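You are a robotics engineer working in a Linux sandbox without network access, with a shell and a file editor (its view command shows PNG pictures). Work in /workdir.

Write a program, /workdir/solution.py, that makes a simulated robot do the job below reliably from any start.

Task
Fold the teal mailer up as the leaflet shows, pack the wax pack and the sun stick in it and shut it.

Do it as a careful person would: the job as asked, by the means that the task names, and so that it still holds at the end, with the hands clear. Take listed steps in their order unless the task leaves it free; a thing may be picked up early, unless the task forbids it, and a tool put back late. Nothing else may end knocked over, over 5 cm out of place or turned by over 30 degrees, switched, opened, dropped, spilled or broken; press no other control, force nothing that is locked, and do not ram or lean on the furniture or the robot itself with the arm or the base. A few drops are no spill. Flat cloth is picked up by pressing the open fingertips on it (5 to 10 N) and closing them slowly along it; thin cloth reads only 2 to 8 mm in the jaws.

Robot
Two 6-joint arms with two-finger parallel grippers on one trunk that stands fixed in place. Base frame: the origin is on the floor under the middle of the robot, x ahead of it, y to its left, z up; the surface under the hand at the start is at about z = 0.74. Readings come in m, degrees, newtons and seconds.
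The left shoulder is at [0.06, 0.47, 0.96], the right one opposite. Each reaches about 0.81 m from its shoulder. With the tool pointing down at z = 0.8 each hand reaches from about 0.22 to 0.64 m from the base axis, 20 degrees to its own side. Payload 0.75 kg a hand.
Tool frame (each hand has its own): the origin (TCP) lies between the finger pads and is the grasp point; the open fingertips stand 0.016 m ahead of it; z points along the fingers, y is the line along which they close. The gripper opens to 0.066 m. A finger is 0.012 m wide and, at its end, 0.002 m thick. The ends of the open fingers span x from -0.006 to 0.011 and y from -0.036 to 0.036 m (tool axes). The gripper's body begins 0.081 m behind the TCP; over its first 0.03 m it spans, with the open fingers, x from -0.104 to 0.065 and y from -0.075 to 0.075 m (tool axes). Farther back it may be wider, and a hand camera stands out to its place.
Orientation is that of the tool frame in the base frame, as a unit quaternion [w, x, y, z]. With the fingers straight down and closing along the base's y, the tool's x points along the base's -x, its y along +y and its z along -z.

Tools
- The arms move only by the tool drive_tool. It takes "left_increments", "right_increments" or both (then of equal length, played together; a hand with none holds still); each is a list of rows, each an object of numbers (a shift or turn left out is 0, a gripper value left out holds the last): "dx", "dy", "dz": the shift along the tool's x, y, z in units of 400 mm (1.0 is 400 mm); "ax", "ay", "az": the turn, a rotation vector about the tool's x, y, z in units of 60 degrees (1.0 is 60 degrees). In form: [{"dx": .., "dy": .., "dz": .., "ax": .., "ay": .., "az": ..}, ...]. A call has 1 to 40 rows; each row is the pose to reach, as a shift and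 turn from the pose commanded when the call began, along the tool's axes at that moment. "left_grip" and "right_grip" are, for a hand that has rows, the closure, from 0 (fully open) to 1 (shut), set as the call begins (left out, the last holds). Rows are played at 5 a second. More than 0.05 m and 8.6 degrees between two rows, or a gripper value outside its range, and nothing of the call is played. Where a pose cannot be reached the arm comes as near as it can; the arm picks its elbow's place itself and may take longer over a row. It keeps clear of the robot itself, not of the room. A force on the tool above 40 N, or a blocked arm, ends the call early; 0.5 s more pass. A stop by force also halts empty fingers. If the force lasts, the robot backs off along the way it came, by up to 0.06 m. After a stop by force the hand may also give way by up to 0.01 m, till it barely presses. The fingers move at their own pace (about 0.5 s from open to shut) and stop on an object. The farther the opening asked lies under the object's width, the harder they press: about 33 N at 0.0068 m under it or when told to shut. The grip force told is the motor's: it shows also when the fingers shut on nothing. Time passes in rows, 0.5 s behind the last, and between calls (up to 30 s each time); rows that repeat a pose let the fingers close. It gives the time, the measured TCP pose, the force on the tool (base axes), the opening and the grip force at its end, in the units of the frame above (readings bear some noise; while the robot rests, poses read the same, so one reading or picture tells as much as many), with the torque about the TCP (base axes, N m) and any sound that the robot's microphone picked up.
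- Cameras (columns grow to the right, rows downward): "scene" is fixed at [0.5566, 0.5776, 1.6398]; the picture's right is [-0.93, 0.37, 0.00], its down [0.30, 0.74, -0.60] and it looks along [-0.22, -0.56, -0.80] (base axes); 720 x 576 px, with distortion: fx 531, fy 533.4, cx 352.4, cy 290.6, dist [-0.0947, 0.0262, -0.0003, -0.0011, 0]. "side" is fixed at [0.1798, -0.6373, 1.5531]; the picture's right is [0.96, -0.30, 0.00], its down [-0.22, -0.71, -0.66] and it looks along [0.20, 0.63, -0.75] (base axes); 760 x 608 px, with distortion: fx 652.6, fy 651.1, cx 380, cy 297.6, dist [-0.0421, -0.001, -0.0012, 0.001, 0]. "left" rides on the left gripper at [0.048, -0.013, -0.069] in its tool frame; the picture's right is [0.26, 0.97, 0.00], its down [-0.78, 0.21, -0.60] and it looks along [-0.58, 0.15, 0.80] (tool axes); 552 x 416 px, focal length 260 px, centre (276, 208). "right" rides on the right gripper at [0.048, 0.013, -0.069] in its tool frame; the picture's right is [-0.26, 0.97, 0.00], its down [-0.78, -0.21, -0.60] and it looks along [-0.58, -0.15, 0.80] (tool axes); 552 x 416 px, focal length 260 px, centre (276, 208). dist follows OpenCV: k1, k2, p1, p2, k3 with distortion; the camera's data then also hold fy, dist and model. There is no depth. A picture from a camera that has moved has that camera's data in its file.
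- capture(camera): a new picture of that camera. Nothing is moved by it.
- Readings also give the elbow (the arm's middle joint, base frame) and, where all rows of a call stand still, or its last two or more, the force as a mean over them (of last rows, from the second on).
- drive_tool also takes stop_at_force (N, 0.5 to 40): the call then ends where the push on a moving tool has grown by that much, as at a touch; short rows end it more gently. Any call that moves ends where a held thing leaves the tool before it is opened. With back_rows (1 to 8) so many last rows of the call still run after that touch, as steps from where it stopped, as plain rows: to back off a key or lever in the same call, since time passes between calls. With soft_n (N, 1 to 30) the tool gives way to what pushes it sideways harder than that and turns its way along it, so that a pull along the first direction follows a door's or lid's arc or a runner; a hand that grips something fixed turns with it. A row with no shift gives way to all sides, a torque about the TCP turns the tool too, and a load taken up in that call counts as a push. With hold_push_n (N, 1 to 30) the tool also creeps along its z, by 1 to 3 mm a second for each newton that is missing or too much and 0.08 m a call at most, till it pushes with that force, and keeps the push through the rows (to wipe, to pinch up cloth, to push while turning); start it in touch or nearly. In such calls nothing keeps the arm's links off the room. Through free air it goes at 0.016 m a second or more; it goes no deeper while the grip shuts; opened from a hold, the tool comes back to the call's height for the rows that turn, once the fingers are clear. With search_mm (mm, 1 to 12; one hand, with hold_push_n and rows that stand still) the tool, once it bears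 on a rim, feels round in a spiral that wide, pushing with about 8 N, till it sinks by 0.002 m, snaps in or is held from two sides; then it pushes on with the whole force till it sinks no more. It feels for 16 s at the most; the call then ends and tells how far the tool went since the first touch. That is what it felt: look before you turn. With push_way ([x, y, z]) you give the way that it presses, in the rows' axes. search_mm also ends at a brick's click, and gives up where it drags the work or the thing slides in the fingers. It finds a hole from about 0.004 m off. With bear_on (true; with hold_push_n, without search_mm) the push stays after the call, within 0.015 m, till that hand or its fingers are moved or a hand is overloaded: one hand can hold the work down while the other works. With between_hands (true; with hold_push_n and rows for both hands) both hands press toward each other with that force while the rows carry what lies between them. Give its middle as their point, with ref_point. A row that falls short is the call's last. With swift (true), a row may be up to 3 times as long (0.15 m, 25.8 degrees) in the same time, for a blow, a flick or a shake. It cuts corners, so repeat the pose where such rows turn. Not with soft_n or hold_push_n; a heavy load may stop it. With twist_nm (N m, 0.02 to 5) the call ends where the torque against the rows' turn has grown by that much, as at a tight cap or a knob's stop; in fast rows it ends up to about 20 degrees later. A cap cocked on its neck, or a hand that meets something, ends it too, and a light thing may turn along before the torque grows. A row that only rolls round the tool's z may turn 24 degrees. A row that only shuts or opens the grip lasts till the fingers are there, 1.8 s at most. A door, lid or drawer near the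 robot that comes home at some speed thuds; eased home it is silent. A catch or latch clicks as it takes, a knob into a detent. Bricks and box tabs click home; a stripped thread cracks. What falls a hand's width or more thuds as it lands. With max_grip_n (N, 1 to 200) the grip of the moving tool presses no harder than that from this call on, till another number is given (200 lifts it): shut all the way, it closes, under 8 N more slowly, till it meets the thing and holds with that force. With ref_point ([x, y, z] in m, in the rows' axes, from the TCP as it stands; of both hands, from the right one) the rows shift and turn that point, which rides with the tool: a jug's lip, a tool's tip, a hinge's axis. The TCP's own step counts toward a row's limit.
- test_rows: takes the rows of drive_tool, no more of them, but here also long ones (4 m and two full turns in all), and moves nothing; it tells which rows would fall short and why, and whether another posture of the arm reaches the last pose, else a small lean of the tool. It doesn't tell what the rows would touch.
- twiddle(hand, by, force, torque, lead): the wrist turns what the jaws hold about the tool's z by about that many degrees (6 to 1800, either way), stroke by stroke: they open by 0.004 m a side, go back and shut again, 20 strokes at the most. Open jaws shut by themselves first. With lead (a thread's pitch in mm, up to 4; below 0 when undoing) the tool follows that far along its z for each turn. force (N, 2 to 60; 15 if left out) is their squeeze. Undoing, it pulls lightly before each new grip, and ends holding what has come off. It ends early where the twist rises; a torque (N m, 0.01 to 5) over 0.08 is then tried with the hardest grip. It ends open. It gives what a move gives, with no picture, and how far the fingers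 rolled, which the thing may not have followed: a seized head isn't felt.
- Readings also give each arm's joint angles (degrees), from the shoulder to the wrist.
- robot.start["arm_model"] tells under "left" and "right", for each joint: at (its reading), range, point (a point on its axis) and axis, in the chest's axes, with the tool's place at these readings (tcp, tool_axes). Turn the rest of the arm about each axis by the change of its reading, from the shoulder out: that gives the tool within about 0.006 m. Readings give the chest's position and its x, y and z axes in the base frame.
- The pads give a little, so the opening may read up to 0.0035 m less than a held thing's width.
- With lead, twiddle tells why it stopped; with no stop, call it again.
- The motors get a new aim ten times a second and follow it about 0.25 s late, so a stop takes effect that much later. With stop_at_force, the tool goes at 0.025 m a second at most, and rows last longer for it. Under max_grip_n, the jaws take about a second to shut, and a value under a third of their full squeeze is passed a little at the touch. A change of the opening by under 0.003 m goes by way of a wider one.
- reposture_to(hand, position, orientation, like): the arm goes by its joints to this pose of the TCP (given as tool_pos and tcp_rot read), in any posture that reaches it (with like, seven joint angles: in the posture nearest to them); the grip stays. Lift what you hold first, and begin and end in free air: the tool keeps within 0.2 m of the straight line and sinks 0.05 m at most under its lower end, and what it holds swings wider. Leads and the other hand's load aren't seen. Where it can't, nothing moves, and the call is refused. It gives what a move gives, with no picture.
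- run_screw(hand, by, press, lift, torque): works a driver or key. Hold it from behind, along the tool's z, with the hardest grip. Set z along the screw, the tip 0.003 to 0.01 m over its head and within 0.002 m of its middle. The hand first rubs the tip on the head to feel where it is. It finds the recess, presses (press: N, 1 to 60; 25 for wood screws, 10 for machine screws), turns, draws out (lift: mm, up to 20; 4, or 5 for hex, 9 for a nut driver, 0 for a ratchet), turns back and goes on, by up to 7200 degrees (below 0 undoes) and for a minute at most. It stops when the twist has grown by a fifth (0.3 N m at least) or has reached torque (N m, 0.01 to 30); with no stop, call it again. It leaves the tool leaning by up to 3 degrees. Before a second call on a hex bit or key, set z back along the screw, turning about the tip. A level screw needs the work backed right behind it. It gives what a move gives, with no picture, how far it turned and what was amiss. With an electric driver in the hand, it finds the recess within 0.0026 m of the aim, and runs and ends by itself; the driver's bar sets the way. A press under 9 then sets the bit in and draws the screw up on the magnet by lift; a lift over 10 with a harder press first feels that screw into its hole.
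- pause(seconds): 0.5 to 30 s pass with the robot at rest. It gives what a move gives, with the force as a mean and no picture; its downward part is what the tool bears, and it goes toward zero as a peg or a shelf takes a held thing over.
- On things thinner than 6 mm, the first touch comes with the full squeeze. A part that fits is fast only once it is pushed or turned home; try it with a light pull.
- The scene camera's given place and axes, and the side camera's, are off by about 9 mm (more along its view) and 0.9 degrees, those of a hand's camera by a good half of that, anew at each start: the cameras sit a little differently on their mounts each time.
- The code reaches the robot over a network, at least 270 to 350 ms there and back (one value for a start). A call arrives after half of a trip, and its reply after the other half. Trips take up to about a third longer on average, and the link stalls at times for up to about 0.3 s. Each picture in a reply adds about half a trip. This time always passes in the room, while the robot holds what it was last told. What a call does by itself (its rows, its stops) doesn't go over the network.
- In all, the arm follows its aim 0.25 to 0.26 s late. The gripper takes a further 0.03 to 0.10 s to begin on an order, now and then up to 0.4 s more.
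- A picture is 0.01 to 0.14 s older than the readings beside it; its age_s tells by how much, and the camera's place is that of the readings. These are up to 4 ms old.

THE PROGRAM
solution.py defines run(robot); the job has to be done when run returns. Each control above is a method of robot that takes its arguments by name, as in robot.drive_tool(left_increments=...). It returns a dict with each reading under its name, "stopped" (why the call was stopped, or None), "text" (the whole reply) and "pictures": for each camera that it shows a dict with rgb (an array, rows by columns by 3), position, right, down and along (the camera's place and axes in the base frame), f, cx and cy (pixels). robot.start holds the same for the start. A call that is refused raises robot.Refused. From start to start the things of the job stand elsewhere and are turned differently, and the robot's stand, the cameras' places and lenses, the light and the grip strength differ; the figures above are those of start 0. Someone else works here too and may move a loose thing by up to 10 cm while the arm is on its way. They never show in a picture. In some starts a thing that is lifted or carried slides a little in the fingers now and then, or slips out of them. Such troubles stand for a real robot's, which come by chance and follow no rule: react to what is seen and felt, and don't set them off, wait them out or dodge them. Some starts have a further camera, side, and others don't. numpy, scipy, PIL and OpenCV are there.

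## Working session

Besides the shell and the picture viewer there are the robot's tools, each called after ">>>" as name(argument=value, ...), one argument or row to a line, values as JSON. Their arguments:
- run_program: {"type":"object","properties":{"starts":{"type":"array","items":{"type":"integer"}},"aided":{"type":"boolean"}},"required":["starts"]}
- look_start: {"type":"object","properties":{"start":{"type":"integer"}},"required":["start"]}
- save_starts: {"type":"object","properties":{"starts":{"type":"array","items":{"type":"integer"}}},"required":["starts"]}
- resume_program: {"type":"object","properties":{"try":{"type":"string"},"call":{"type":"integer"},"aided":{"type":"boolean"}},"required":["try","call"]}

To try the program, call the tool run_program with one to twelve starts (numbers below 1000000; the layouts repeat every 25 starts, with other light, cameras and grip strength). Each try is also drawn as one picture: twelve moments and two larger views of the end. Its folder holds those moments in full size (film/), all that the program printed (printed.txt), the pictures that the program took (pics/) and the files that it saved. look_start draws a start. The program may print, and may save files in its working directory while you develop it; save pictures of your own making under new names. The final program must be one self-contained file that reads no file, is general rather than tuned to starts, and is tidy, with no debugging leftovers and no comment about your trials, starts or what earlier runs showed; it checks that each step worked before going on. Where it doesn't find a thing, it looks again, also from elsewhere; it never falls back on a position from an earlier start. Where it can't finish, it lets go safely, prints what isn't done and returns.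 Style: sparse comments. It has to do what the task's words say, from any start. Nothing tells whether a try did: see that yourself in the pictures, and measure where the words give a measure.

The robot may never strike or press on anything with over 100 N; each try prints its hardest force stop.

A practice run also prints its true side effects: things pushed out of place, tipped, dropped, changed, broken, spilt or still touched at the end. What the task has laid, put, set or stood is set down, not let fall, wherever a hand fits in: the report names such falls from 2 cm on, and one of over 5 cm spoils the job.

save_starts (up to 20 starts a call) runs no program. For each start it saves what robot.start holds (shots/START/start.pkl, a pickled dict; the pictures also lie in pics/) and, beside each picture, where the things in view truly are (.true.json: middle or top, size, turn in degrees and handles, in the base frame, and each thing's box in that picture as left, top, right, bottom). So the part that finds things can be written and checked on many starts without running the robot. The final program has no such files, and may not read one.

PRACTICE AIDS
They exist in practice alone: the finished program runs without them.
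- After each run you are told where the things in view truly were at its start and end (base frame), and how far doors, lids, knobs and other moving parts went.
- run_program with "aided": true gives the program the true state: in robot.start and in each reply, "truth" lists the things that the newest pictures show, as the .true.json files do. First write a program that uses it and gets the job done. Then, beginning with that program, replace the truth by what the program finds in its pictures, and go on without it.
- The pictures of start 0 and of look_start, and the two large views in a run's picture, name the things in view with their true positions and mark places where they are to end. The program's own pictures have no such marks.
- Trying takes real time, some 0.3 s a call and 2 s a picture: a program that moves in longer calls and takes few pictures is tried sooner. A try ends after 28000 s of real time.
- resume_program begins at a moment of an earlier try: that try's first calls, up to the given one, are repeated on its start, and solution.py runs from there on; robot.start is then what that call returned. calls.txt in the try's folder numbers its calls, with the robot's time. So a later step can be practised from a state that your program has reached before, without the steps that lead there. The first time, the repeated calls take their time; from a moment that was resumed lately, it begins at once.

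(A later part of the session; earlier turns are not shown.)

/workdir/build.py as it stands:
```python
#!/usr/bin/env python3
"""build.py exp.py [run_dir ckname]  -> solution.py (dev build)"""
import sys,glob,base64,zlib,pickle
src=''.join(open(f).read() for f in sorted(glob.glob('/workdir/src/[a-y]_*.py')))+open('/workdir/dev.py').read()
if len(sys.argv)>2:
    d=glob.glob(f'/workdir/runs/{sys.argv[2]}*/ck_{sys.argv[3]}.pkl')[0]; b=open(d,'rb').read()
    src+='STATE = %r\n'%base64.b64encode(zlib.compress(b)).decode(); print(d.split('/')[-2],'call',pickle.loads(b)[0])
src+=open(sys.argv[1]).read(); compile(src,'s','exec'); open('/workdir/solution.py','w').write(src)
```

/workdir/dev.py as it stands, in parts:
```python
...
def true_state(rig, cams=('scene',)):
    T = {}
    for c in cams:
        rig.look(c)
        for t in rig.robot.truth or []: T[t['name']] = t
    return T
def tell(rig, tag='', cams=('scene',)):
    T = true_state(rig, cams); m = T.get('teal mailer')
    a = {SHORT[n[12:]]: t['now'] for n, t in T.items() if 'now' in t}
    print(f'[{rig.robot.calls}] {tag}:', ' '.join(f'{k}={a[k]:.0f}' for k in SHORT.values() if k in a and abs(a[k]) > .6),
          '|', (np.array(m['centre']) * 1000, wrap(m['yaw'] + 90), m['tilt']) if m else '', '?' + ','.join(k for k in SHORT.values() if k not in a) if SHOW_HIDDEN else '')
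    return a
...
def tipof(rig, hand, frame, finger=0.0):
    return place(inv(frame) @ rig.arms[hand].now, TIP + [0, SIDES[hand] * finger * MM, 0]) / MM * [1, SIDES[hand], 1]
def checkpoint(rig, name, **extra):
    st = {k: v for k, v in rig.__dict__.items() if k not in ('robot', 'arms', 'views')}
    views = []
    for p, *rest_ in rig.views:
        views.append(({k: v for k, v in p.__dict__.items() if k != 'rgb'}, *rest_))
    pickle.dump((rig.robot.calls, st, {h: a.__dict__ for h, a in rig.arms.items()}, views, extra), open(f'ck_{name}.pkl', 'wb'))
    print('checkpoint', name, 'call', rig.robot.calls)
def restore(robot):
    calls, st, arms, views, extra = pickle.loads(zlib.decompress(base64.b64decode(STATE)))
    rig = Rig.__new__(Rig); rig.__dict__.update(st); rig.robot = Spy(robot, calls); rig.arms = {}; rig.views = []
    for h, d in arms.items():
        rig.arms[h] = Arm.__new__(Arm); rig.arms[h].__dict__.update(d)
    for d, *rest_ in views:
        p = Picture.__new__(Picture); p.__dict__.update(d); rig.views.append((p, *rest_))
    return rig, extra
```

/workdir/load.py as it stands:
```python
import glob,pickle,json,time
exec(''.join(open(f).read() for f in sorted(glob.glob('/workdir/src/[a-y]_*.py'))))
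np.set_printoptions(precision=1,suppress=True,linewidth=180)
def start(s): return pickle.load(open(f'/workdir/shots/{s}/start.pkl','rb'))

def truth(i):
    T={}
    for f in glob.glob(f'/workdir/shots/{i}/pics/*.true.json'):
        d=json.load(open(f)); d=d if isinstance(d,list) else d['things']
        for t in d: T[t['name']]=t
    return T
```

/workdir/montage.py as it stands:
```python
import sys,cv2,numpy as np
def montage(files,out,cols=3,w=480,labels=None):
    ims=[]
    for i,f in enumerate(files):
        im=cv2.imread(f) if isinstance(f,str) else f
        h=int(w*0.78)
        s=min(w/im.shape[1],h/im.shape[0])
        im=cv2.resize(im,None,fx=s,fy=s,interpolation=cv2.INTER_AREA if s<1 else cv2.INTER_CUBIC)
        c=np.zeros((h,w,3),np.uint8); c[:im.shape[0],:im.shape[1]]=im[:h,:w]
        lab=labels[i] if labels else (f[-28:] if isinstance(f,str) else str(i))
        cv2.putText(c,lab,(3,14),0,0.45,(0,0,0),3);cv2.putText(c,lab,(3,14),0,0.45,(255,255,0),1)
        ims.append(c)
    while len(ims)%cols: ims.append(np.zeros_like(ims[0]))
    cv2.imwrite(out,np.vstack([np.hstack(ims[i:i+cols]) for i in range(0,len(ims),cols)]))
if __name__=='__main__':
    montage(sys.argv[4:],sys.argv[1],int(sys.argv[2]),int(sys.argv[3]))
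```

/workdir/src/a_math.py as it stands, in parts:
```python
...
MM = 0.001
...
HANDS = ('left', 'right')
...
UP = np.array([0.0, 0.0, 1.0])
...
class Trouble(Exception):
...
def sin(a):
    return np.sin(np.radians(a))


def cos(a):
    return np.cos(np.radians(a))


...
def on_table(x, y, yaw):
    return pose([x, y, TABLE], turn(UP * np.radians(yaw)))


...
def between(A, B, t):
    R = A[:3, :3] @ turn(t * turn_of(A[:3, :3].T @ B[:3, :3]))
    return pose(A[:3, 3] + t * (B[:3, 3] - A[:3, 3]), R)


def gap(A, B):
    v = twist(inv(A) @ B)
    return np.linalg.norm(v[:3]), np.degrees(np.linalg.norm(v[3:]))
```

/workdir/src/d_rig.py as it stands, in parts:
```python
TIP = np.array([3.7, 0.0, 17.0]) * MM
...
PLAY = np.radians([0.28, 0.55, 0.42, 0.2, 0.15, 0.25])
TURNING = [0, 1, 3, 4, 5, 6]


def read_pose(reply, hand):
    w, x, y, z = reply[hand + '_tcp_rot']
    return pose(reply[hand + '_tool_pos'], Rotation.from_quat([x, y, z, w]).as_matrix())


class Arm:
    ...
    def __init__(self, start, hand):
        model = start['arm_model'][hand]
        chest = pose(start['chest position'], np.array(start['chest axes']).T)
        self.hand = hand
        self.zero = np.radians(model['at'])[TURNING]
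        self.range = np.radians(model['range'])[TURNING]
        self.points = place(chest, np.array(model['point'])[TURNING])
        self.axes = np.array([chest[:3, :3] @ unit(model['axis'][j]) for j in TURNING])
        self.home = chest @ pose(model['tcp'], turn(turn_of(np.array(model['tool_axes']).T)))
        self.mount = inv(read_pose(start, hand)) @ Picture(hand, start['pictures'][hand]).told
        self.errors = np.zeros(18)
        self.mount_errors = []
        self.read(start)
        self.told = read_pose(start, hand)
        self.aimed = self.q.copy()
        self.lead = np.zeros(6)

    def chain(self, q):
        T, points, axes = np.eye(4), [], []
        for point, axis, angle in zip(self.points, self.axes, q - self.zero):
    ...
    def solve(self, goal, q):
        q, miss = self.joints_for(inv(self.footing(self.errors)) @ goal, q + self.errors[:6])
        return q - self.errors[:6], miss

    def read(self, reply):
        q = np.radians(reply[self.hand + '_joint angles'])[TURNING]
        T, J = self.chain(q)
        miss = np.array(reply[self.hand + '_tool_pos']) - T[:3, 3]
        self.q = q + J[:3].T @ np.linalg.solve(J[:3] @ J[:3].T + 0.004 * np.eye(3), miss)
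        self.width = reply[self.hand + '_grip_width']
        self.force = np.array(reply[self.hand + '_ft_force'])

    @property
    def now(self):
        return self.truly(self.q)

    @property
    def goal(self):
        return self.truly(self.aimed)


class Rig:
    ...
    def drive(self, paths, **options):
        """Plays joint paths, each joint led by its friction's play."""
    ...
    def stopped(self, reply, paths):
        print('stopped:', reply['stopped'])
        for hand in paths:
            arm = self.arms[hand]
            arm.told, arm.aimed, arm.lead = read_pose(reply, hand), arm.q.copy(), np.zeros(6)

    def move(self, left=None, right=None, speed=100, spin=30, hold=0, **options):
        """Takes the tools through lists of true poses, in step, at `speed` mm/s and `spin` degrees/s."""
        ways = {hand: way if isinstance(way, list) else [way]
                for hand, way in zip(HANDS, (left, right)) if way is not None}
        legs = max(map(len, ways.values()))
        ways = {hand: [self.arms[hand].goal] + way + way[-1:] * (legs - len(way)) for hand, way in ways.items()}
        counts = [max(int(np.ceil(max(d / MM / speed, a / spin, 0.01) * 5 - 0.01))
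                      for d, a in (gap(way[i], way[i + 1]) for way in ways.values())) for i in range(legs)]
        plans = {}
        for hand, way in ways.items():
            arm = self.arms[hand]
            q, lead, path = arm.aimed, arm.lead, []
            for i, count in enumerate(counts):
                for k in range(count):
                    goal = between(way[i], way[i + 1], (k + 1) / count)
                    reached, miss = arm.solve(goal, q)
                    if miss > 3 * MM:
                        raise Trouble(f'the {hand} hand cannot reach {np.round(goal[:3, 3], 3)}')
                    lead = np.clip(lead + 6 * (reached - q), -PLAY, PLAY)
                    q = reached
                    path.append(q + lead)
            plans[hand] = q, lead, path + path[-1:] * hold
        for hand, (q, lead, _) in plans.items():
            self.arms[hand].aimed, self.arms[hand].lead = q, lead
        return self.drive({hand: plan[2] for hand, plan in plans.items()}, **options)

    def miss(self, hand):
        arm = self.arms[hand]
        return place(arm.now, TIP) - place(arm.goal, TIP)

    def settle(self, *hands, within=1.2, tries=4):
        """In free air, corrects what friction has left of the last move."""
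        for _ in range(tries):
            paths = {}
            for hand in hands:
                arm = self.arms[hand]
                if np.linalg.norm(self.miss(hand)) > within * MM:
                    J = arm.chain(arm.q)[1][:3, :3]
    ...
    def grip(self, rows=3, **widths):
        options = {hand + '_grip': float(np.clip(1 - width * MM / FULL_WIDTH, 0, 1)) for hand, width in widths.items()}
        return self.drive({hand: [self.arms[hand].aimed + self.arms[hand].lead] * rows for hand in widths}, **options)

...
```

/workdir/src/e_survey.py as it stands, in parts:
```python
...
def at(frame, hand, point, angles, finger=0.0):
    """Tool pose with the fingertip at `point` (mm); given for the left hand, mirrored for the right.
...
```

```bash
cd /workdir && python3 - <<'E'
from load import *
np.set_printoptions(precision=2)
log=pickle.load(open('runs/009_start6/log.pkl','rb'))
for part in (log[:16],log[16:]):
    D=np.array([l[2]-l[3] for l in part]); tau=np.array([-(l[6][:3].T@l[4]+l[6][3:].T/0.2@l[5]) for l in part])
    for d,t,l in zip(D,tau,part): print(l[1],np.degrees(d),t)
    for j in range(6):
        k=np.polyfit(D[:,j],tau[:,j],1); print(j,k,np.std(tau[:,j]-np.polyval(k,D[:,j])),np.std(tau[:,j]))
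E
```

```text
(0, 0, 0) [-0.27 -0.21  0.3  -1.43  0.15  0.51] [ 0.12 -0.69 -0.05 -0.06 -0.01 -0.05]
(0, 0, -6) [-0.24  0.22  0.37  1.98 -0.17 -2.28] [ 0.21  0.79  1.31  0.1  -0.55  0.05]
(0, 0, -12) [-0.24  0.61  0.45  1.29  0.   -1.88] [ 0.18  0.41  0.48 -0.03 -0.3  -0.05]
(0, 0, -18) [-0.13  1.04  0.73  1.7  -0.63 -2.18] [ 0.44  3.53  1.95  0.1  -0.97  0.05]
(0, 0, -22) [ 0.08  1.35  1.05  1.17 -0.61 -1.28] [ 0.4   2.81  1.64 -0.01 -0.97 -0.06]
(7, 0, -20) [-0.83  0.85  0.12  0.08  0.78 -0.7 ] [-0.29  0.79 -1.9  -0.1   0.67 -0.02]
(0, 0, -20) [-0.28  1.16  0.75  1.44 -1.15 -1.88] [ 0.74  3.26  1.9   0.11 -1.18  0.09]
(-7, 0, -20) [ 0.66  1.68  1.62  0.49 -1.71 -0.45] [ 1.51  4.49  5.12  0.19 -2.7   0.07]
(0, 0, -20) [ 0.24  1.37  0.73  4.34 -0.05 -4.18] [ 0.73  3.46  0.72 -0.04 -0.66 -0.02]
(0, 7, -20) [-0.87  1.49  1.11  2.11 -0.06 -2.25] [-0.35  3.24  1.02 -0.01 -0.27 -0.08]
(0, 0, -20) [ 0.08  1.34  0.73  3.24 -0.22 -3.18] [ 0.6   3.54 -0.08 -0.03 -0.62  0.03]
(0, -7, -20) [ 0.65  1.15  0.28  1.87 -0.93 -2.41] [ 1.92  2.99 -1.59 -0.18 -0.87  0.03]
(0, 0, -20) [ 0.05  1.34  0.8   1.94 -0.15 -2.18] [ 0.94  3.58  0.36 -0.02 -0.72  0.04]
(0, 0, -14) [-0.1   0.9   0.51  1.43  0.39 -1.68] [ 0.22  2.51 -0.59 -0.03 -0.07  0.02]
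(0, 0, -8) [-0.26  0.45  0.13  1.91  0.8  -2.28] [ 0.1   0.4  -1.91 -0.11  0.42 -0.02]
(0, 0, 0) [-0.34 -0.11  0.14 -1.54  0.35  0.61] [ 0.25 -0.81 -1.44 -0.14  0.38 -0.05]
0 [74.44  0.63] 0.23318062925442415 0.5765978015072036
1 [160.1   -0.41] 0.5580209541919035 1.645437112479975
2 [218.98  -1.92] 0.861764196807085 1.7522259557821442
3 [ 0.52 -0.03] 0.09578673147928002 0.09667845428227526
4 [63.7 -0.3] 0.24691380669007917 0.7688661321676232
5 [-0.57 -0.02] 0.04997674712360289 0.05140252539169058
(0, 0, 0) [-0.03 -0.54  0.3  -0.48 -0.34 -0.15] [ 0.1  -0.67 -0.13  0.07  0.27  0.02]
(0, 0, -6) [-0.05  0.14  0.31 -1.34 -0.59  0.11] [-0.49  1.71  0.51 -0.41 -0.49  0.12]
(0, 0, -12) [-0.21  0.9   0.64 -2.15 -1.13  0.06] [-0.04  5.62  2.53 -1.28 -0.9   0.03]
(0, 0, -18) [-0.37  1.68  0.94 -2.94 -1.57  0.02] [ 0.03  9.54  4.51 -2.29 -1.42 -0.14]
(0, 0, -22) [-0.53  2.24  1.16 -3.32 -1.88 -0.11] [-0.44 11.2   4.41 -2.54 -2.33 -0.14]
(7, 0, -20) [-1.    1.68  0.5  -1.75 -3.67 -0.21] [-1.3   9.9  -0.13 -1.11 -5.3  -0.07]
(0, 0, -20) [-0.58  2.07  1.04 -2.77 -1.56 -0.19] [-0.13 10.68  4.31 -2.21 -1.98 -0.14]
(-7, 0, -20) [-0.15  2.42  1.63 -3.78  0.49 -0.08] [ 0.19 10.47  7.35 -3.09  0.61 -0.08]
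(0, 0, -20) [-0.59  2.01  1.17 -2.68 -1.7  -0.19] [-0.73 10.4   3.65 -2.18 -2.37 -0.2 ]
(0, 7, -20) [-1.76  2.2   1.24 -3.96 -1.89 -0.15] [-2.12 11.72  5.17 -3.37 -2.31 -0.27]
(0, 0, -20) [-0.81  2.15  1.16 -2.08 -1.39 -0.09] [-1.23 10.81  3.73 -2.08 -2.44 -0.03]
(0, -7, -20) [ 0.53  1.92  0.87 -1.5  -1.1   0.06] [ 1.3   9.62  3.82 -1.3  -1.6   0.1 ]
(0, 0, -20) [-0.47  1.96  1.03 -3.17 -1.61  0.01] [-1.09 10.57  3.13 -2.36 -2.99 -0.24]
(0, 0, -14) [-0.48  1.32  0.71 -1.88 -0.88  0.05] [-0.48  6.95  2.4  -1.23 -1.55  0.01]
(0, 0, -8) [-0.32  0.58  0.32 -1.11 -0.33  0.09] [ 0.38  2.99  1.5  -0.57 -0.23 -0.07]
(0, 0, 0) [-0.27 -0.41  0.03 -0.77 -0.32  0.15] [-0.75 -0.07 -1.37  0.37 -0.97  0.03]
0 [81.84  0.21] 0.3686899167920068 0.7783163544245165
1 [250.72   1.48] 0.6314018866280856 4.146241422007083
2 [285.63  -1.23] 0.7162847728896166 2.2153846572473523
3 [57.8   0.65] 0.2593144700305914 1.0596430078051347
4 [81.96  0.12] 0.43929781265168577 1.3793197926843117
5 [30.54 -0.05] 0.09271083755377876 0.11158477594035211
```

```bash
cd /workdir && python3 - <<'E'
import re
s=open('src/d_rig.py').read()
s=s.replace("TURNING = [0, 1, 3, 4, 5, 6]\n","STIFFNESS = np.array([85, 260, 260, 55, 80, 30])\nTURNING = [0, 1, 3, 4, 5, 6]\n")
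s=s.replace("""        self.lead = np.zeros(6)

    def chain""","""        self.lead = np.zeros(6)
        self.push = np.zeros(3)

    def chain""")
s=s.replace("""    def read(self, reply):""","""    def strain(self, q, push):
        \"\"\"How far the soft joints must be led for the fingertip to exert this force.\"\"\"
        T, J = self.chain(q)
        return (J[:3].T @ push + J[3:].T @ np.cross(T[:3, :3] @ TIP, push) / 0.2) / STIFFNESS

    def read(self, reply):""")
s=s.replace("""    @property
    def goal(self):""","""    @property
    def command(self):
        return self.aimed + self.lead + self.strain(self.aimed, self.push)

    @property
    def goal(self):""")
a=s.index("    def move(self"); b=s.index("    def miss(self")
s=s[:a]+'''    def move(self, left=None, right=None, speed=100, spin=30, hold=0, **options):
        """Takes the tools through lists of true poses, in step, at `speed` mm/s and `spin` degrees/s.

        A pose may come paired with the force that the fingertip is to exert there.
        """
        ways = {}
        for hand, way in zip(HANDS, (left, right)):
            if way is not None:
                way = [w if isinstance(w, tuple) else (w, np.zeros(3)) for w in (way if isinstance(way, list) else [way])]
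                ways[hand] = [(self.arms[hand].goal, self.arms[hand].push)] + way
        legs = max(map(len, ways.values())) - 1
        ways = {hand: way + way[-1:] * (legs + 1 - len(way)) for hand, way in ways.items()}

        def rows(a, b):
            shift, angle = gap(a[0], b[0])
            return int(np.ceil(5 * max(shift / MM / speed, angle / spin, np.linalg.norm(a[1] - b[1]) / 25, 0.1) - 0.01))
        counts = [max(rows(*way[i:i + 2]) for way in ways.values()) for i in range(legs)]
        plans = {}
        for hand, way in ways.items():
            arm = self.arms[hand]
            q, lead, path = arm.aimed, arm.lead, []
            strained = q + arm.strain(q, arm.push)
            for (A, first), (B, second), count in zip(way, way[1:], counts):
                for t in np.arange(1, count + 1) / count:
                    goal, push = between(A, B, t), first + t * (second - first)
                    q, miss = arm.solve(goal, q)
                    if miss > 3 * MM:
                        raise Trouble(f'the {hand} hand cannot reach {np.round(goal[:3, 3], 3)}')
                    step = q + arm.strain(q, push) - strained
                    strained, lead = strained + step, np.clip(lead + 6 * step, -PLAY, PLAY)
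                    path.append(strained + lead)
            plans[hand] = q, lead, push, path + path[-1:] * hold
        for hand, plan in plans.items():
            self.arms[hand].aimed, self.arms[hand].lead, self.arms[hand].push = plan[:3]
        return self.drive({hand: plan[3] for hand, plan in plans.items()}, **options)

'''+s[b:]
s=s.replace("[self.arms[hand].aimed + self.arms[hand].lead] * rows","[self.arms[hand].command] * rows")
s=s.replace("arm.told, arm.aimed, arm.lead = read_pose(reply, hand), arm.q.copy(), np.zeros(6)","arm.told, arm.aimed = read_pose(reply, hand), arm.q.copy()\n            arm.lead, arm.push = np.zeros(6), np.zeros(3)")
open('src/d_rig.py','w').write(s)
s=open('dev.py').read()
s=s.replace("rig.arms[h].__dict__.update(d)","rig.arms[h].__dict__.update({'push': np.zeros(3), **d})")
s+='''
def true_frame(rig, cams=('scene',)):
    m = true_state(rig, cams)['teal mailer']
    return on_table(m['centre'][0], m['centre'][1], m['yaw'] + 90)
'''
open('dev.py','w').write(s)
E
cat > x4.py <<'E'
def run(robot):
    rig, _ = restore(robot)
    F = on_table(*rig.blanks[-1]); R = F[:3, :3]
    A = (-90, 30, 0)
    rig.move(right=at(F, 'right', (0, 10, 60), A), left=at(F, 'left', (-75, 200, 120), (-90, 30, -90)))
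    rig.move(right=at(F, 'right', (0, 10, 10), A)); rig.settle('right')
    P = at(F, 'right', (0, 10, 4.5), A)
    rig.move(right=[P, (P, -14 * UP)], speed=20, hold=1); print(tipof(rig, 'right', F), rig.arms['right'].force)
    A = (-90, 58, -90); f = 33
    rig.move(left=at(F, 'left', (-75, 140, 30), A, f))
    rig.move(left=at(F, 'left', (-75, 131, 8), A, f)); rig.settle('left')
    def arc(t, r, n=0, push=0):
        return at(F, 'left', (-75, 80 + r * cos(t) + n * sin(t), 1.3 + r * sin(t) - n * cos(t)), A, f), R @ np.array([0, -cos(t), -sin(t)]) * push
    P = at(F, 'left', (-75, 130, 0.5), A, f)
    rig.move(left=[(P, -3 * UP), (arc(0, 45)[0], R @ [0, -6, -2]), arc(0, 45, 0, 6)], speed=20, hold=1); print(tipof(rig, 'left', F, f), rig.arms['left'].force)
    for t in (10, 20, 30, 45):
        rig.move(left=arc(t, 45, 0, 5), speed=20); print(tipof(rig, 'left', F, f), rig.arms['left'].force); tell(rig, t, ('left',))
    rig.move(left=[arc(45, 55), arc(30, 70)], speed=30); tell(rig, 'released', ('left', 'scene'))
    checkpoint(rig, 'a')
    rig.move(left=[arc(5, 70), arc(8, 33)], speed=30); tell(rig, 'under', ('left',))
    for top in (60, 90, 110):
        rig.move(left=[arc(t, 33, 2) for t in range(20, top + 1, 10)], speed=40); tell(rig, top, ('left',))
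        rig.move(left=[arc(t, 33, 2) for t in range(top, 9, -10)], speed=40); tell(rig, 'back', ('left',))
    rig.robot.pause(seconds=20); tell(rig, 'wait', ('left',))
    checkpoint(rig, 'b')
E
./build.py x4.py 007 cal
```

```text
007_start6 call 35
```

>>> resume_program(
  try="runs/007_start6",
  call=35,
  aided=true,
)

```text
start 6: the program ran to its end; ended at 140 s after 38 calls; force stops 0; side effects: guest mailer is still touched; picture: runs/010_start6/film.png
truly, at the start (base frame, m): teal mailer middle [0.37, 0.003, 0.741], turned -113.0 degrees; wax pack middle [0.418, 0.376, 0.75], turned -17.0 degrees; teal mailer inside top [0.373, 0.001, 0.743], turned -113.0 degrees; sun stick middle [0.482, -0.311, 0.749], turned -20.0 degrees; teal mailer right outer wall middle [0.325, -0.103, 0.741], turned to -0.0 degrees (shut 90.0, open 0.0); teal mailer right wall top middle [0.312, -0.135, 0.741], turned to -0.0 degrees (shut 90.0, open 0.0); teal mailer right back ear middle [0.403, -0.121, 0.741], turned to 0.0 degrees (shut 90.0, open 0.0); teal mailer right inner wall middle [0.298, -0.167, 0.741], turned to -0.0 degrees (shut 90.0, open 0.0); teal mailer right front ear middle [0.258, -0.06, 0.741], turned to -0.0 degrees (shut 90.0, open 0.0); teal mailer back wall middle [0.444, -0.029, 0.741], turned to -0.0 degrees (shut 90.0, open 0.0); teal mailer right lid wing middle [0.479, -0.147, 0.741], turned to 0.0 degrees (shut 90.0, open 0.0); teal mailer front wall middle [0.296, 0.034, 0.741], turned to 0.0 degrees (shut 90.0, open 0.0); teal mailer left front ear middle [0.336, 0.127, 0.741], turned to -0.0 degrees (shut 90.0, open 0.0); teal mailer lid middle [0.517, -0.059, 0.741], turned to -0.0 degrees (shut 90.0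, open 0.0); teal mailer left outer wall middle [0.414, 0.109, 0.741], turned to -0.0 degrees (shut 90.0, open 0.0); teal mailer left wall top middle [0.428, 0.141, 0.741], turned to -0.0 degrees (shut 90.0, open 0.0)
truly, at the end (base frame, m): teal mailer middle [0.369, 0.001, 0.741], turned -113.0 degrees; wax pack middle [0.418, 0.376, 0.75], turned -17.0 degrees; teal mailer inside top [0.373, -0.001, 0.743], turned -113.0 degrees; sun stick middle [0.482, -0.311, 0.749], turned -20.0 degrees; teal mailer left front ear middle [0.335, 0.125, 0.742], turned to 0.5 degrees (shut 90.0, open 0.0); teal mailer left outer wall middle [0.413, 0.107, 0.741], turned to 0.0 degrees (shut 90.0, open 0.0); teal mailer front wall middle [0.295, 0.032, 0.742], turned to 0.1 degrees (shut 90.0, open 0.0); teal mailer back wall middle [0.443, -0.031, 0.741], turned to 0.0 degrees (shut 90.0, open 0.0); teal mailer left wall top middle [0.427, 0.139, 0.742], turned to -0.0 degrees (shut 90.0, open 0.0); teal mailer right outer wall middle [0.324, -0.105, 0.742], turned to 0.3 degrees (shut 90.0, open 0.0); teal mailer left inner wall middle [0.44, 0.17, 0.742], turned to -0.0 degrees (shut 90.0, open 0.0); teal mailer right front ear middle [0.257, -0.062, 0.742], turned to 0.0 degrees (shut 90.0, open 0.0); teal mailer right back ear middle [0.403, -0.123, 0.741], turned to 0.0 degrees (shut 90.0, open 0.0); teal mailer right wall top middle [0.311, -0.137, 0.742], turned to -0.0 degrees (shut 90.0, open 0.0); teal mailer left back ear middle [0.481, 0.064, 0.742], turned to 0.0 degrees (shut 90.0, open 0.0); teal mailer lid middle [0.516, -0.061, 0.742], turned to -0.0 degrees (shut 90.0, open 0.0)
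truly, parts that move: teal mailer right outer wall turns from 90 (shut) to 0 (open) degrees: -0 at the start, -0 to 0.3 on the way, 0.3 at the end; teal mailer right wall top turns from 90 (shut) to 0 (open) degrees: -0 at the start, -0 to -0 on the way, -0 at the end; teal mailer right back ear turns from 90 (shut) to 0 (open) degrees: 0 at the start, 0 to 0 on the way, 0 at the end; teal mailer right inner wall turns from 90 (shut) to 0 (open) degrees: -0 at the start, -0 to -0 on the way, -0 at the end; teal mailer right front ear turns from 90 (shut) to 0 (open) degrees: -0 at the start, -0 to -0 on the way, 0 at the end; teal mailer back wall turns from 90 (shut) to 0 (open) degrees: -0 at the start, -0 to -0 on the way, 0 at the end; teal mailer right lid wing turns from 90 (shut) to 0 (open) degrees: 0 at the start, 0 to 0 on the way, 0 at the end; teal mailer front wall turns from 90 (shut) to 0 (open) degrees: 0 at the start, 0 to 0.1 on the way, 0.1 at the end
[-0.3 10.7  4.1] [ 5.   3.8 13.6]
[-74.5 122.3   2.5] [-0.6  8.  -1.9]
[-78.6 116.7   6.9] [ 5.7 -3.  -7.4]
[48] 10: lfe=1 | (array([369.,   1., 741.]), -23.0, 0) 
[-82.9 111.8  13.3] [ 2.  -0.4 -5.6]
[50] 20: lfe=1 | (array([369.,   1., 741.]), -23.0, 0) 
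[-80.5 111.3  19.9] [ 4.2 -1.5 -6.3]
[52] 30: lfe=1 | (array([369.,   1., 741.]), -23.0, 0) 
[-79.9 105.5  27. ] [ 6.2 -2.3 -6.3]
[54] 45: lfe=1 | (array([369.,   1., 741.]), -23.0, 0) 
[57] released: lfe=1 | (array([369.,   1., 741.]), -23.0, 0) 
checkpoint a call 57
[59] under: lfe=1 | (array([369.,   1., 741.]), -23.0, 0) 
[61] 60: lfe=1 | (array([369.,   1., 741.]), -23.0, 0) 
[63] back: lfe=1 | (array([369.,   1., 741.]), -23.0, 0) 
[65] 90:  | (array([369.,   1., 741.]), -23.0, 0) 
[67] back:  | (array([369.,   1., 741.]), -23.0, 0) 
[69] 110:  | (array([369.,   1., 741.]), -23.0, 0) 
[71] back:  | (array([369.,   1., 741.]), -23.0, 0) 
[73] wait:  | (array([369.,   1., 741.]), -23.0, 0) 
checkpoint b call 73
```

```bash
cd /workdir && python3 - <<'E'
s=open('x4.py').read()
s=s.replace("A = (-90, 58, -90); f = 33","A = (-90, 45, -90); f = 33")
s=s.replace("""    P = at(F, 'left', (-75, 130, 0.5), A, f)
    rig.move(left=[(P, -3 * UP), (arc(0, 45)[0], R @ [0, -6, -2]), arc(0, 45, 0, 6)], speed=20, hold=1); print(tipof(rig, 'left', F, f), rig.arms['left'].force)
""","""    P = at(F, 'left', (-75, 128, 0.5), A, f)
    rig.move(left=[P, (P, -7 * UP)], speed=20, hold=1); print(tipof(rig, 'left', F, f), rig.arms['left'].force)
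    rig.move(left=[(arc(0, 44)[0], R @ [0, -11, -6])], speed=20, hold=1); print(tipof(rig, 'left', F, f), rig.arms['left'].force)
    rig.move(left=[arc(0, 44, 0, 8)], speed=20, hold=1); print(tipof(rig, 'left', F, f), rig.arms['left'].force)
""").replace("arc(t, 45, 0, 5)","arc(t, 44, 0, 7)").replace("(P, -14 * UP)","(P, -18 * UP)")
open('x4.py','w').write(s)
E
./build.py x4.py 007 cal
```

```text
007_start6 call 35
```

>>> resume_program(
  try="runs/007_start6",
  call=35,
  aided=true,
)

```text
start 6: the program ran to its end; ended at 143 s after 39 calls; force stops 0; side effects: guest mailer is still touched; picture: runs/011_start6/film.png
truly, at the start (base frame, m): teal mailer middle [0.37, 0.003, 0.741], turned -113.0 degrees; wax pack middle [0.418, 0.376, 0.75], turned -17.0 degrees; teal mailer inside top [0.373, 0.001, 0.743], turned -113.0 degrees; sun stick middle [0.482, -0.311, 0.749], turned -20.0 degrees; teal mailer right outer wall middle [0.325, -0.103, 0.741], turned to -0.0 degrees (shut 90.0, open 0.0); teal mailer right wall top middle [0.312, -0.135, 0.741], turned to -0.0 degrees (shut 90.0, open 0.0); teal mailer right back ear middle [0.403, -0.121, 0.741], turned to 0.0 degrees (shut 90.0, open 0.0); teal mailer right inner wall middle [0.298, -0.167, 0.741], turned to -0.0 degrees (shut 90.0, open 0.0); teal mailer right front ear middle [0.258, -0.06, 0.741], turned to -0.0 degrees (shut 90.0, open 0.0); teal mailer back wall middle [0.444, -0.029, 0.741], turned to -0.0 degrees (shut 90.0, open 0.0); teal mailer right lid wing middle [0.479, -0.147, 0.741], turned to 0.0 degrees (shut 90.0, open 0.0); teal mailer front wall middle [0.296, 0.034, 0.741], turned to 0.0 degrees (shut 90.0, open 0.0); teal mailer left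 front ear middle [0.336, 0.127, 0.741], turned to -0.0 degrees (shut 90.0, open 0.0); teal mailer lid middle [0.517, -0.059, 0.741], turned to -0.0 degrees (shut 90.0, open 0.0); teal mailer left outer wall middle [0.414, 0.109, 0.741], turned to -0.0 degrees (shut 90.0, open 0.0); teal mailer left wall top middle [0.428, 0.141, 0.741], turned to -0.0 degrees (shut 90.0, open 0.0)
truly, at the end (base frame, m): teal mailer middle [0.369, 0.001, 0.741], turned -112.0 degrees; wax pack middle [0.418, 0.376, 0.75], turned -17.0 degrees; teal mailer inside top [0.373, 0.0, 0.743], turned -112.0 degrees; sun stick middle [0.482, -0.311, 0.749], turned -20.0 degrees; teal mailer left front ear middle [0.331, 0.117, 0.759], turned to 52.6 degrees (shut 90.0, open 0.0); teal mailer left outer wall middle [0.413, 0.108, 0.742], turned to 0.3 degrees (shut 90.0, open 0.0); teal mailer front wall middle [0.295, 0.032, 0.742], turned to 0.0 degrees (shut 90.0, open 0.0); teal mailer back wall middle [0.443, -0.029, 0.741], turned to 0.0 degrees (shut 90.0, open 0.0); teal mailer left wall top middle [0.426, 0.14, 0.742], turned to -0.0 degrees (shut 90.0, open 0.0); teal mailer right outer wall middle [0.325, -0.105, 0.742], turned to 0.1 degrees (shut 90.0, open 0.0); teal mailer left inner wall middle [0.439, 0.171, 0.742], turned to -0.0 degrees (shut 90.0, open 0.0); teal mailer right front ear middle [0.257, -0.062, 0.742], turned to 0.0 degrees (shut 90.0, open 0.0); teal mailer right back ear middle [0.403, -0.122, 0.742], turned to 0.0 degrees (shut 90.0, open 0.0); teal mailer right wall top middle [0.312, -0.137, 0.742], turned to -0.0 degrees (shut 90.0, open 0.0); teal mailer left back ear middle [0.48, 0.065, 0.742], turned to 0.0 degrees (shut 90.0, open 0.0); teal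 mailer lid middle [0.516, -0.059, 0.742], turned to -0.0 degrees (shut 90.0, open 0.0)
truly, parts that move: teal mailer right outer wall turns from 90 (shut) to 0 (open) degrees: -0 at the start, -0 to 0.1 on the way, 0.1 at the end; teal mailer right wall top turns from 90 (shut) to 0 (open) degrees: -0 at the start, -0 to -0 on the way, -0 at the end; teal mailer right back ear turns from 90 (shut) to 0 (open) degrees: 0 at the start, 0 to 0 on the way, 0 at the end; teal mailer right inner wall turns from 90 (shut) to 0 (open) degrees: -0 at the start, -0 to -0 on the way, -0 at the end; teal mailer right front ear turns from 90 (shut) to 0 (open) degrees: -0 at the start, -0 to 0.1 on the way, 0 at the end; teal mailer back wall turns from 90 (shut) to 0 (open) degrees: -0 at the start, -0 to 0.1 on the way, 0 at the end; teal mailer right lid wing turns from 90 (shut) to 0 (open) degrees: 0 at the start, 0 to 0 on the way, 0 at the end; teal mailer front wall turns from 90 (shut) to 0 (open) degrees: 0 at the start, 0 to 0.9 on the way, 0 at the end
[-0.5 10.5  4. ] [ 1.   0.6 15.8]
[-74.9 127.5   0.3] [ 0.5  0.5 12.6]
[-76.5 122.8   0.9] [-0.5 12.1  2.3]
[-76.3 122.4   1. ] [ 0.9  8.9 -3.1]
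[-76.4 122.2   5.6] [ 4.   1.9 -5. ]
[49] 10: lfe=6 | (array([369.,   1., 741.]), -22.0, 0) 
[-76.7 120.9  12.3] [ 9.5  1.4 -6.8]
[51] 20: lfe=15 | (array([369.,   1., 741.]), -22.0, 0) 
[-77.8 119.2  16.9] [ 5.1  2.8 -4.6]
[53] 30: lfe=20 | (array([369.,   1., 741.]), -22.0, 0) 
[-77.7 114.4  25.6] [ 0.6  6.9 -2.8]
[55] 45: lfe=34 | (array([369.,   1., 741.]), -22.0, 0) 
[58] released: lfe=12 | (array([369.,   1., 741.]), -22.0, 0) 
checkpoint a call 58
[60] under: lfe=18 | (array([369.,   1., 741.]), -22.0, 0) 
[62] 60: lfe=50 | (array([369.,   1., 741.]), -22.0, 0) 
[64] back: F=1 lfe=24 | (array([369.,   1., 741.]), -22.0, 0) 
[66] 90: F=1 lfe=82 | (array([369.,   1., 741.]), -22.0, 0) 
[68] back: lfe=41 | (array([369.,   1., 741.]), -22.0, 0) 
[70] 110: lfe=102 | (array([369.,   1., 741.]), -22.0, 0) 
[72] back: lfe=53 | (array([369.,   1., 741.]), -22.0, 0) 
[74] wait: lfe=53 | (array([369.,   1., 741.]), -22.0, 0) 
checkpoint b call 74
```

```bash
cd /workdir && cat > x5.py <<'E'
def run(robot):
    rig, _ = restore(robot)
    F = true_frame(rig); R = F[:3, :3]
    A = (-90, 45, -90); f = 33
    def arc(t, r, n=0, push=0):
        return at(F, 'left', (-78, 80 + r * cos(t) + n * sin(t), 1.3 + r * sin(t) - n * cos(t)), A, f), R @ np.array([0, -sin(t), cos(t)]) * push
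    for top, wait, push in ((110, 20, 0), (130, 0, 0), (150, 0, 0), (165, 0, 0), (178, 0, 0), (178, 0, 10), (178, 15, 10)):
        rig.move(left=[arc(t, 33, 2) for t in list(range(30, top, 15)) + [top]] + [arc(top, 33, 2, push)], speed=60); tell(rig, top, ('left',)); print(tipof(rig, 'left', F, f), rig.arms['left'].force)
        if wait: rig.robot.pause(seconds=wait); tell(rig, 'held', ('left',))
        rig.move(left=[arc(t, 33, 2) for t in range(top, 19, -15)], speed=60); tell(rig, 'back', ('left',))
    rig.robot.pause(seconds=30); tell(rig, 'wait', ('left',))
    checkpoint(rig, 'b')
E
./build.py x5.py 011 b
```

```text
011_start6 call 74
```

>>> resume_program(
  try="runs/011_start6",
  call=74,
  aided=true,
)

```text
start 6: the program ran to its end; ended at 260 s after 35 calls; force stops 0; side effects: guest mailer is still touched; picture: runs/012_start6/film.png
truly, at the start (base frame, m): teal mailer middle [0.37, 0.003, 0.741], turned -113.0 degrees; wax pack middle [0.418, 0.376, 0.75], turned -17.0 degrees; teal mailer inside top [0.373, 0.001, 0.743], turned -113.0 degrees; sun stick middle [0.482, -0.311, 0.749], turned -20.0 degrees; teal mailer right outer wall middle [0.325, -0.103, 0.741], turned to -0.0 degrees (shut 90.0, open 0.0); teal mailer right wall top middle [0.312, -0.135, 0.741], turned to -0.0 degrees (shut 90.0, open 0.0); teal mailer right back ear middle [0.403, -0.121, 0.741], turned to 0.0 degrees (shut 90.0, open 0.0); teal mailer right inner wall middle [0.298, -0.167, 0.741], turned to -0.0 degrees (shut 90.0, open 0.0); teal mailer right front ear middle [0.258, -0.06, 0.741], turned to -0.0 degrees (shut 90.0, open 0.0); teal mailer back wall middle [0.444, -0.029, 0.741], turned to -0.0 degrees (shut 90.0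, open 0.0); teal mailer right lid wing middle [0.479, -0.147, 0.741], turned to 0.0 degrees (shut 90.0, open 0.0); teal mailer front wall middle [0.296, 0.034, 0.741], turned to 0.0 degrees (shut 90.0, open 0.0); teal mailer left front ear middle [0.336, 0.127, 0.741], turned to -0.0 degrees (shut 90.0, open 0.0); teal mailer lid middle [0.517, -0.059, 0.741], turned to -0.0 degrees (shut 90.0, open 0.0); teal mailer left outer wall middle [0.414, 0.109, 0.741], turned to -0.0 degrees (shut 90.0, open 0.0); teal mailer left wall top middle [0.428, 0.141, 0.741], turned to -0.0 degrees (shut 90.0, open 0.0)
truly, at the end (base frame, m): teal mailer middle [0.369, 0.001, 0.741], turned -112.0 degrees; wax pack middle [0.418, 0.376, 0.75], turned -17.0 degrees; teal mailer inside top [0.372, 0.0, 0.743], turned -112.0 degrees; sun stick middle [0.482, -0.311, 0.749], turned -20.0 degrees; teal mailer left front ear middle [0.324, 0.1, 0.762], turned to 103.7 degrees (shut 90.0, open 0.0); teal mailer front wall middle [0.295, 0.031, 0.741], turned to 0.0 degrees (shut 90.0, open 0.0); teal mailer back wall middle [0.443, -0.03, 0.741], turned to 0.0 degrees (shut 90.0, open 0.0); teal mailer left outer wall middle [0.412, 0.107, 0.742], turned to 0.2 degrees (shut 90.0, open 0.0); teal mailer left wall top middle [0.426, 0.14, 0.742], turned to -0.0 degrees (shut 90.0, open 0.0); teal mailer right outer wall middle [0.325, -0.105, 0.742], turned to 0.1 degrees (shut 90.0, open 0.0); teal mailer right front ear middle [0.257, -0.063, 0.742], turned to 0.0 degrees (shut 90.0, open 0.0); teal mailer right back ear middle [0.403, -0.123, 0.742], turned to 0.0 degrees (shut 90.0, open 0.0); teal mailer left inner wall middle [0.439, 0.171, 0.742], turned to -0.0 degrees (shut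 90.0, open 0.0); teal mailer right wall top middle [0.312, -0.138, 0.742], turned to -0.0 degrees (shut 90.0, open 0.0); teal mailer left back ear middle [0.48, 0.065, 0.742], turned to 0.0 degrees (shut 90.0, open 0.0); teal mailer lid middle [0.516, -0.06, 0.742], turned to -0.0 degrees (shut 90.0, open 0.0)
truly, parts that move: teal mailer right outer wall turns from 90 (shut) to 0 (open) degrees: -0 at the start, -0 to 0.1 on the way, 0.1 at the end; teal mailer right wall top turns from 90 (shut) to 0 (open) degrees: -0 at the start, -0 to -0 on the way, -0 at the end; teal mailer right back ear turns from 90 (shut) to 0 (open) degrees: 0 at the start, 0 to 0 on the way, 0 at the end; teal mailer right inner wall turns from 90 (shut) to 0 (open) degrees: -0 at the start, -0 to -0 on the way, -0 at the end; teal mailer right front ear turns from 90 (shut) to 0 (open) degrees: -0 at the start, -0 to 0.1 on the way, 0 at the end; teal mailer back wall turns from 90 (shut) to 0 (open) degrees: -0 at the start, -0 to 0.1 on the way, 0 at the end; teal mailer right lid wing turns from 90 (shut) to 0 (open) degrees: 0 at the start, 0 to 0 on the way, 0 at the end; teal mailer front wall turns from 90 (shut) to 0 (open) degrees: 0 at the start, 0 to 0.9 on the way, 0 at the end
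[77] 110: lfe=107 | (array([369.,   1., 741.]), -22.0, 0) 
[-76.3  72.2  32.8] [-5.7  5.9  3.2]
[79] held: lfe=111 | (array([369.,   1., 741.]), -22.0, 0) 
[81] back: lfe=65 | (array([369.,   1., 741.]), -22.0, 0) 
[83] 130: lfe=127 | (array([369.,   1., 741.]), -22.0, 0) 
[-75.2  62.   27.8] [-4.6  7.2  3.1]
[85] back: lfe=71 | (array([369.,   1., 741.]), -22.0, 0) 
[87] 150: lfe=149 | (array([369.,   1., 741.]), -22.0, 0) 
[-76.2  52.9  19.2] [-5.   4.3  4.4]
[89] back: lfe=80 | (array([369.,   1., 741.]), -22.0, 0) 
[91] 165: lfe=165 | (array([369.,   1., 741.]), -22.0, 0) 
[-76.3  49.2  11.6] [-4.   5.2  5. ]
[93] back: lfe=90 | (array([369.,   1., 741.]), -22.0, 0) 
[95] 178: lfe=172 | (array([369.,   1., 741.]), -22.0, 0) 
[-75.9  47.5   7.7] [-6.7 10.7 10.9]
[97] back: lfe=97 | (array([369.,   1., 741.]), -22.0, 0) 
[99] 178: lfe=172 | (array([369.,   1., 741.]), -22.0, 0) 
[-76.   48.3   6.7] [-1.7  5.9 22. ]
[101] back: lfe=101 | (array([369.,   1., 741.]), -22.0, 0) 
[103] 178: lfe=172 | (array([369.,   1., 741.]), -22.0, 0) 
[-76.3  48.5   7. ] [ 0.3  5.9 20.9]
[105] held: lfe=172 | (array([369.,   1., 741.]), -22.0, 0) 
[107] back: lfe=104 | (array([369.,   1., 741.]), -22.0, 0) 
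[109] wait: lfe=104 | (array([369.,   1., 741.]), -22.0, 0) 
checkpoint b call 109
```

```bash
cd /workdir && cat > x6.py <<'E'
def run(robot):
    rig, _ = restore(robot)
    F = true_frame(rig); R = F[:3, :3]
    A = (-90, 45, -90); f = 33
    def arc(t, r, n=0, push=0, A=A):
        return at(F, 'left', (-78, 80 + r * cos(t) + n * sin(t), 1.3 + r * sin(t) - n * cos(t)), A, f), R @ np.array([0, -sin(t), cos(t)]) * push
    B = (-90, 10, -90)
    rig.move(left=[arc(30, 70), arc(60, 80, A=B), arc(100, 70, A=B), arc(135, 70, A=B), arc(135, 36, A=B)], speed=60)
    for low in (70, 45, 20, 0):
        rig.move(left=[arc(t, 38, -3, A=B) for t in list(range(120, low, -15)) + [low]], speed=60); tell(rig, low, ('left',))
        rig.move(left=[arc(t, 38, -3, A=B) for t in range(low, 136, 15)], speed=60); tell(rig, 'back', ('left',))
    rig.move(left=[arc(135, 70, A=B), arc(60, 80, A=B), arc(30, 70), arc(2, 70), arc(2, 50)], speed=60)
    for top in (50, 90, 130):
        rig.move(left=[arc(t, 33, 2) for t in list(range(5, top, 15)) + [top]], speed=60); tell(rig, top, ('left',))
        rig.move(left=[arc(t, 33, 2) for t in range(top, 4, -15)], speed=60); tell(rig, 'back', ('left',))
E
./build.py x6.py 012 b
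```

```text
012_start6 call 109
```

>>> resume_program(
  try="runs/012_start6",
  call=109,
  aided=true,
)

```text
start 6: the program ran to its end; ended at 310 s after 31 calls; force stops 0; side effects: guest mailer is still touched; picture: runs/013_start6/film.png
truly, at the start (base frame, m): teal mailer middle [0.37, 0.003, 0.741], turned -113.0 degrees; wax pack middle [0.418, 0.376, 0.75], turned -17.0 degrees; teal mailer inside top [0.373, 0.001, 0.743], turned -113.0 degrees; sun stick middle [0.482, -0.311, 0.749], turned -20.0 degrees; teal mailer right outer wall middle [0.325, -0.103, 0.741], turned to -0.0 degrees (shut 90.0, open 0.0); teal mailer right wall top middle [0.312, -0.135, 0.741], turned to -0.0 degrees (shut 90.0, open 0.0); teal mailer right back ear middle [0.403, -0.121, 0.741], turned to 0.0 degrees (shut 90.0, open 0.0); teal mailer right inner wall middle [0.298, -0.167, 0.741], turned to -0.0 degrees (shut 90.0, open 0.0); teal mailer right front ear middle [0.258, -0.06, 0.741], turned to -0.0 degrees (shut 90.0, open 0.0); teal mailer back wall middle [0.444, -0.029, 0.741], turned to -0.0 degrees (shut 90.0, open 0.0); teal mailer right lid wing middle [0.479, -0.147, 0.741], turned to 0.0 degrees (shut 90.0, open 0.0); teal mailer front wall middle [0.296, 0.034, 0.741], turned to 0.0 degrees (shut 90.0, open 0.0); teal mailer left front ear middle [0.336, 0.127, 0.741], turned to -0.0 degrees (shut 90.0, open 0.0); teal mailer lid middle [0.517, -0.059, 0.741], turned to -0.0 degrees (shut 90.0, open 0.0); teal mailer left outer wall middle [0.414, 0.109, 0.741], turned to -0.0 degrees (shut 90.0, open 0.0); teal mailer left wall top middle [0.428, 0.141, 0.741], turned to -0.0 degrees (shut 90.0, open 0.0)
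truly, at the end (base frame, m): teal mailer middle [0.37, 0.0, 0.741], turned -113.0 degrees; wax pack middle [0.418, 0.376, 0.75], turned -17.0 degrees; teal mailer inside top [0.374, -0.002, 0.743], turned -113.0 degrees; sun stick middle [0.482, -0.311, 0.749], turned -20.0 degrees; teal mailer left front ear middle [0.333, 0.115, 0.759], turned to 55.7 degrees (shut 90.0, open 0.0); teal mailer front wall middle [0.296, 0.031, 0.741], turned to 0.0 degrees (shut 90.0, open 0.0); teal mailer back wall middle [0.444, -0.031, 0.741], turned to 0.0 degrees (shut 90.0, open 0.0); teal mailer left outer wall middle [0.415, 0.106, 0.742], turned to 0.2 degrees (shut 90.0, open 0.0); teal mailer left wall top middle [0.428, 0.138, 0.742], turned to -0.0 degrees (shut 90.0, open 0.0); teal mailer right outer wall middle [0.326, -0.106, 0.742], turned to 0.1 degrees (shut 90.0, open 0.0); teal mailer right front ear middle [0.258, -0.063, 0.742], turned to 0.1 degrees (shut 90.0, open 0.0); teal mailer left inner wall middle [0.441, 0.169, 0.742], turned to -0.0 degrees (shut 90.0, open 0.0); teal mailer right back ear middle [0.404, -0.124, 0.742], turned to 0.1 degrees (shut 90.0, open 0.0); teal mailer right wall top middle [0.312, -0.138, 0.742], turned to -0.0 degrees (shut 90.0, open 0.0); teal mailer left back ear middle [0.482, 0.063, 0.742], turned to 0.0 degrees (shut 90.0, open 0.0); teal mailer lid middle [0.517, -0.062, 0.742], turned to -0.0 degrees (shut 90.0, open 0.0)
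truly, parts that move: teal mailer right outer wall turns from 90 (shut) to 0 (open) degrees: -0 at the start, -0 to 0.1 on the way, 0.1 at the end; teal mailer right wall top turns from 90 (shut) to 0 (open) degrees: -0 at the start, -0 to -0 on the way, -0 at the end; teal mailer right back ear turns from 90 (shut) to 0 (open) degrees: 0 at the start, 0 to 0.1 on the way, 0.1 at the end; teal mailer right inner wall turns from 90 (shut) to 0 (open) degrees: -0 at the start, -0 to -0 on the way, -0 at the end; teal mailer right front ear turns from 90 (shut) to 0 (open) degrees: -0 at the start, -0 to 0.1 on the way, 0.1 at the end; teal mailer back wall turns from 90 (shut) to 0 (open) degrees: -0 at the start, -0 to -0 on the way, 0 at the end; teal mailer right lid wing turns from 90 (shut) to 0 (open) degrees: 0 at the start, 0 to 0 on the way, 0 at the end; teal mailer front wall turns from 90 (shut) to 0 (open) degrees: 0 at the start, 0 to 1.3 on the way, 0 at the end
[113] 70: lfe=76 | (array([369.,   1., 741.]), -22.0, 0) 
[115] back: F=1 lfe=120 | (array([369.,   0., 741.]), -22.0, 0) 
[117] 45: lfe=46 | (array([370.,   0., 741.]), -22.0, 0) 
[119] back: F=1 lfe=122 | (array([370.,   0., 741.]), -23.0, 0) 
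[121] 20: lfe=22 | (array([370.,   0., 741.]), -23.0, 0) 
[123] back: lfe=52 | (array([370.,   0., 741.]), -23.0, 0) 
[125] 0: lfe=3 | (array([370.,   0., 741.]), -23.0, 0) 
[127] back: lfe=33 | (array([370.,   0., 741.]), -23.0, 0) 
[130] 50: lfe=50 | (array([370.,   0., 741.]), -23.0, 0) 
[132] back: lfe=51 | (array([370.,   0., 741.]), -23.0, 0) 
[134] 90: lfe=86 | (array([370.,   0., 741.]), -23.0, 0) 
[136] back: lfe=53 | (array([370.,   0., 741.]), -23.0, 0) 
[138] 130: lfe=128 | (array([370.,   0., 741.]), -23.0, 0) 
[140] back: lfe=56 | (array([370.,   0., 741.]), -23.0, 0)
```

```bash
cd /workdir && ls runs/013_start6/pics/*.png && python3 montage.py tmp/m.png 4 460 $(ls runs/013_start6/pics/*left.png | tail -14)
```

```text
runs/013_start6/pics/138_left.png
runs/013_start6/pics/139_scene.png
runs/013_start6/pics/142_left.png
runs/013_start6/pics/144_left.png
runs/013_start6/pics/146_left.png
runs/013_start6/pics/149_left.png
runs/013_start6/pics/151_left.png
runs/013_start6/pics/153_left.png
runs/013_start6/pics/155_left.png
runs/013_start6/pics/157_left.png
runs/013_start6/pics/161_left.png
runs/013_start6/pics/163_left.png
runs/013_start6/pics/165_left.png
runs/013_start6/pics/167_left.png
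runs/013_start6/pics/169_left.png
runs/013_start6/pics/172_left.png
```

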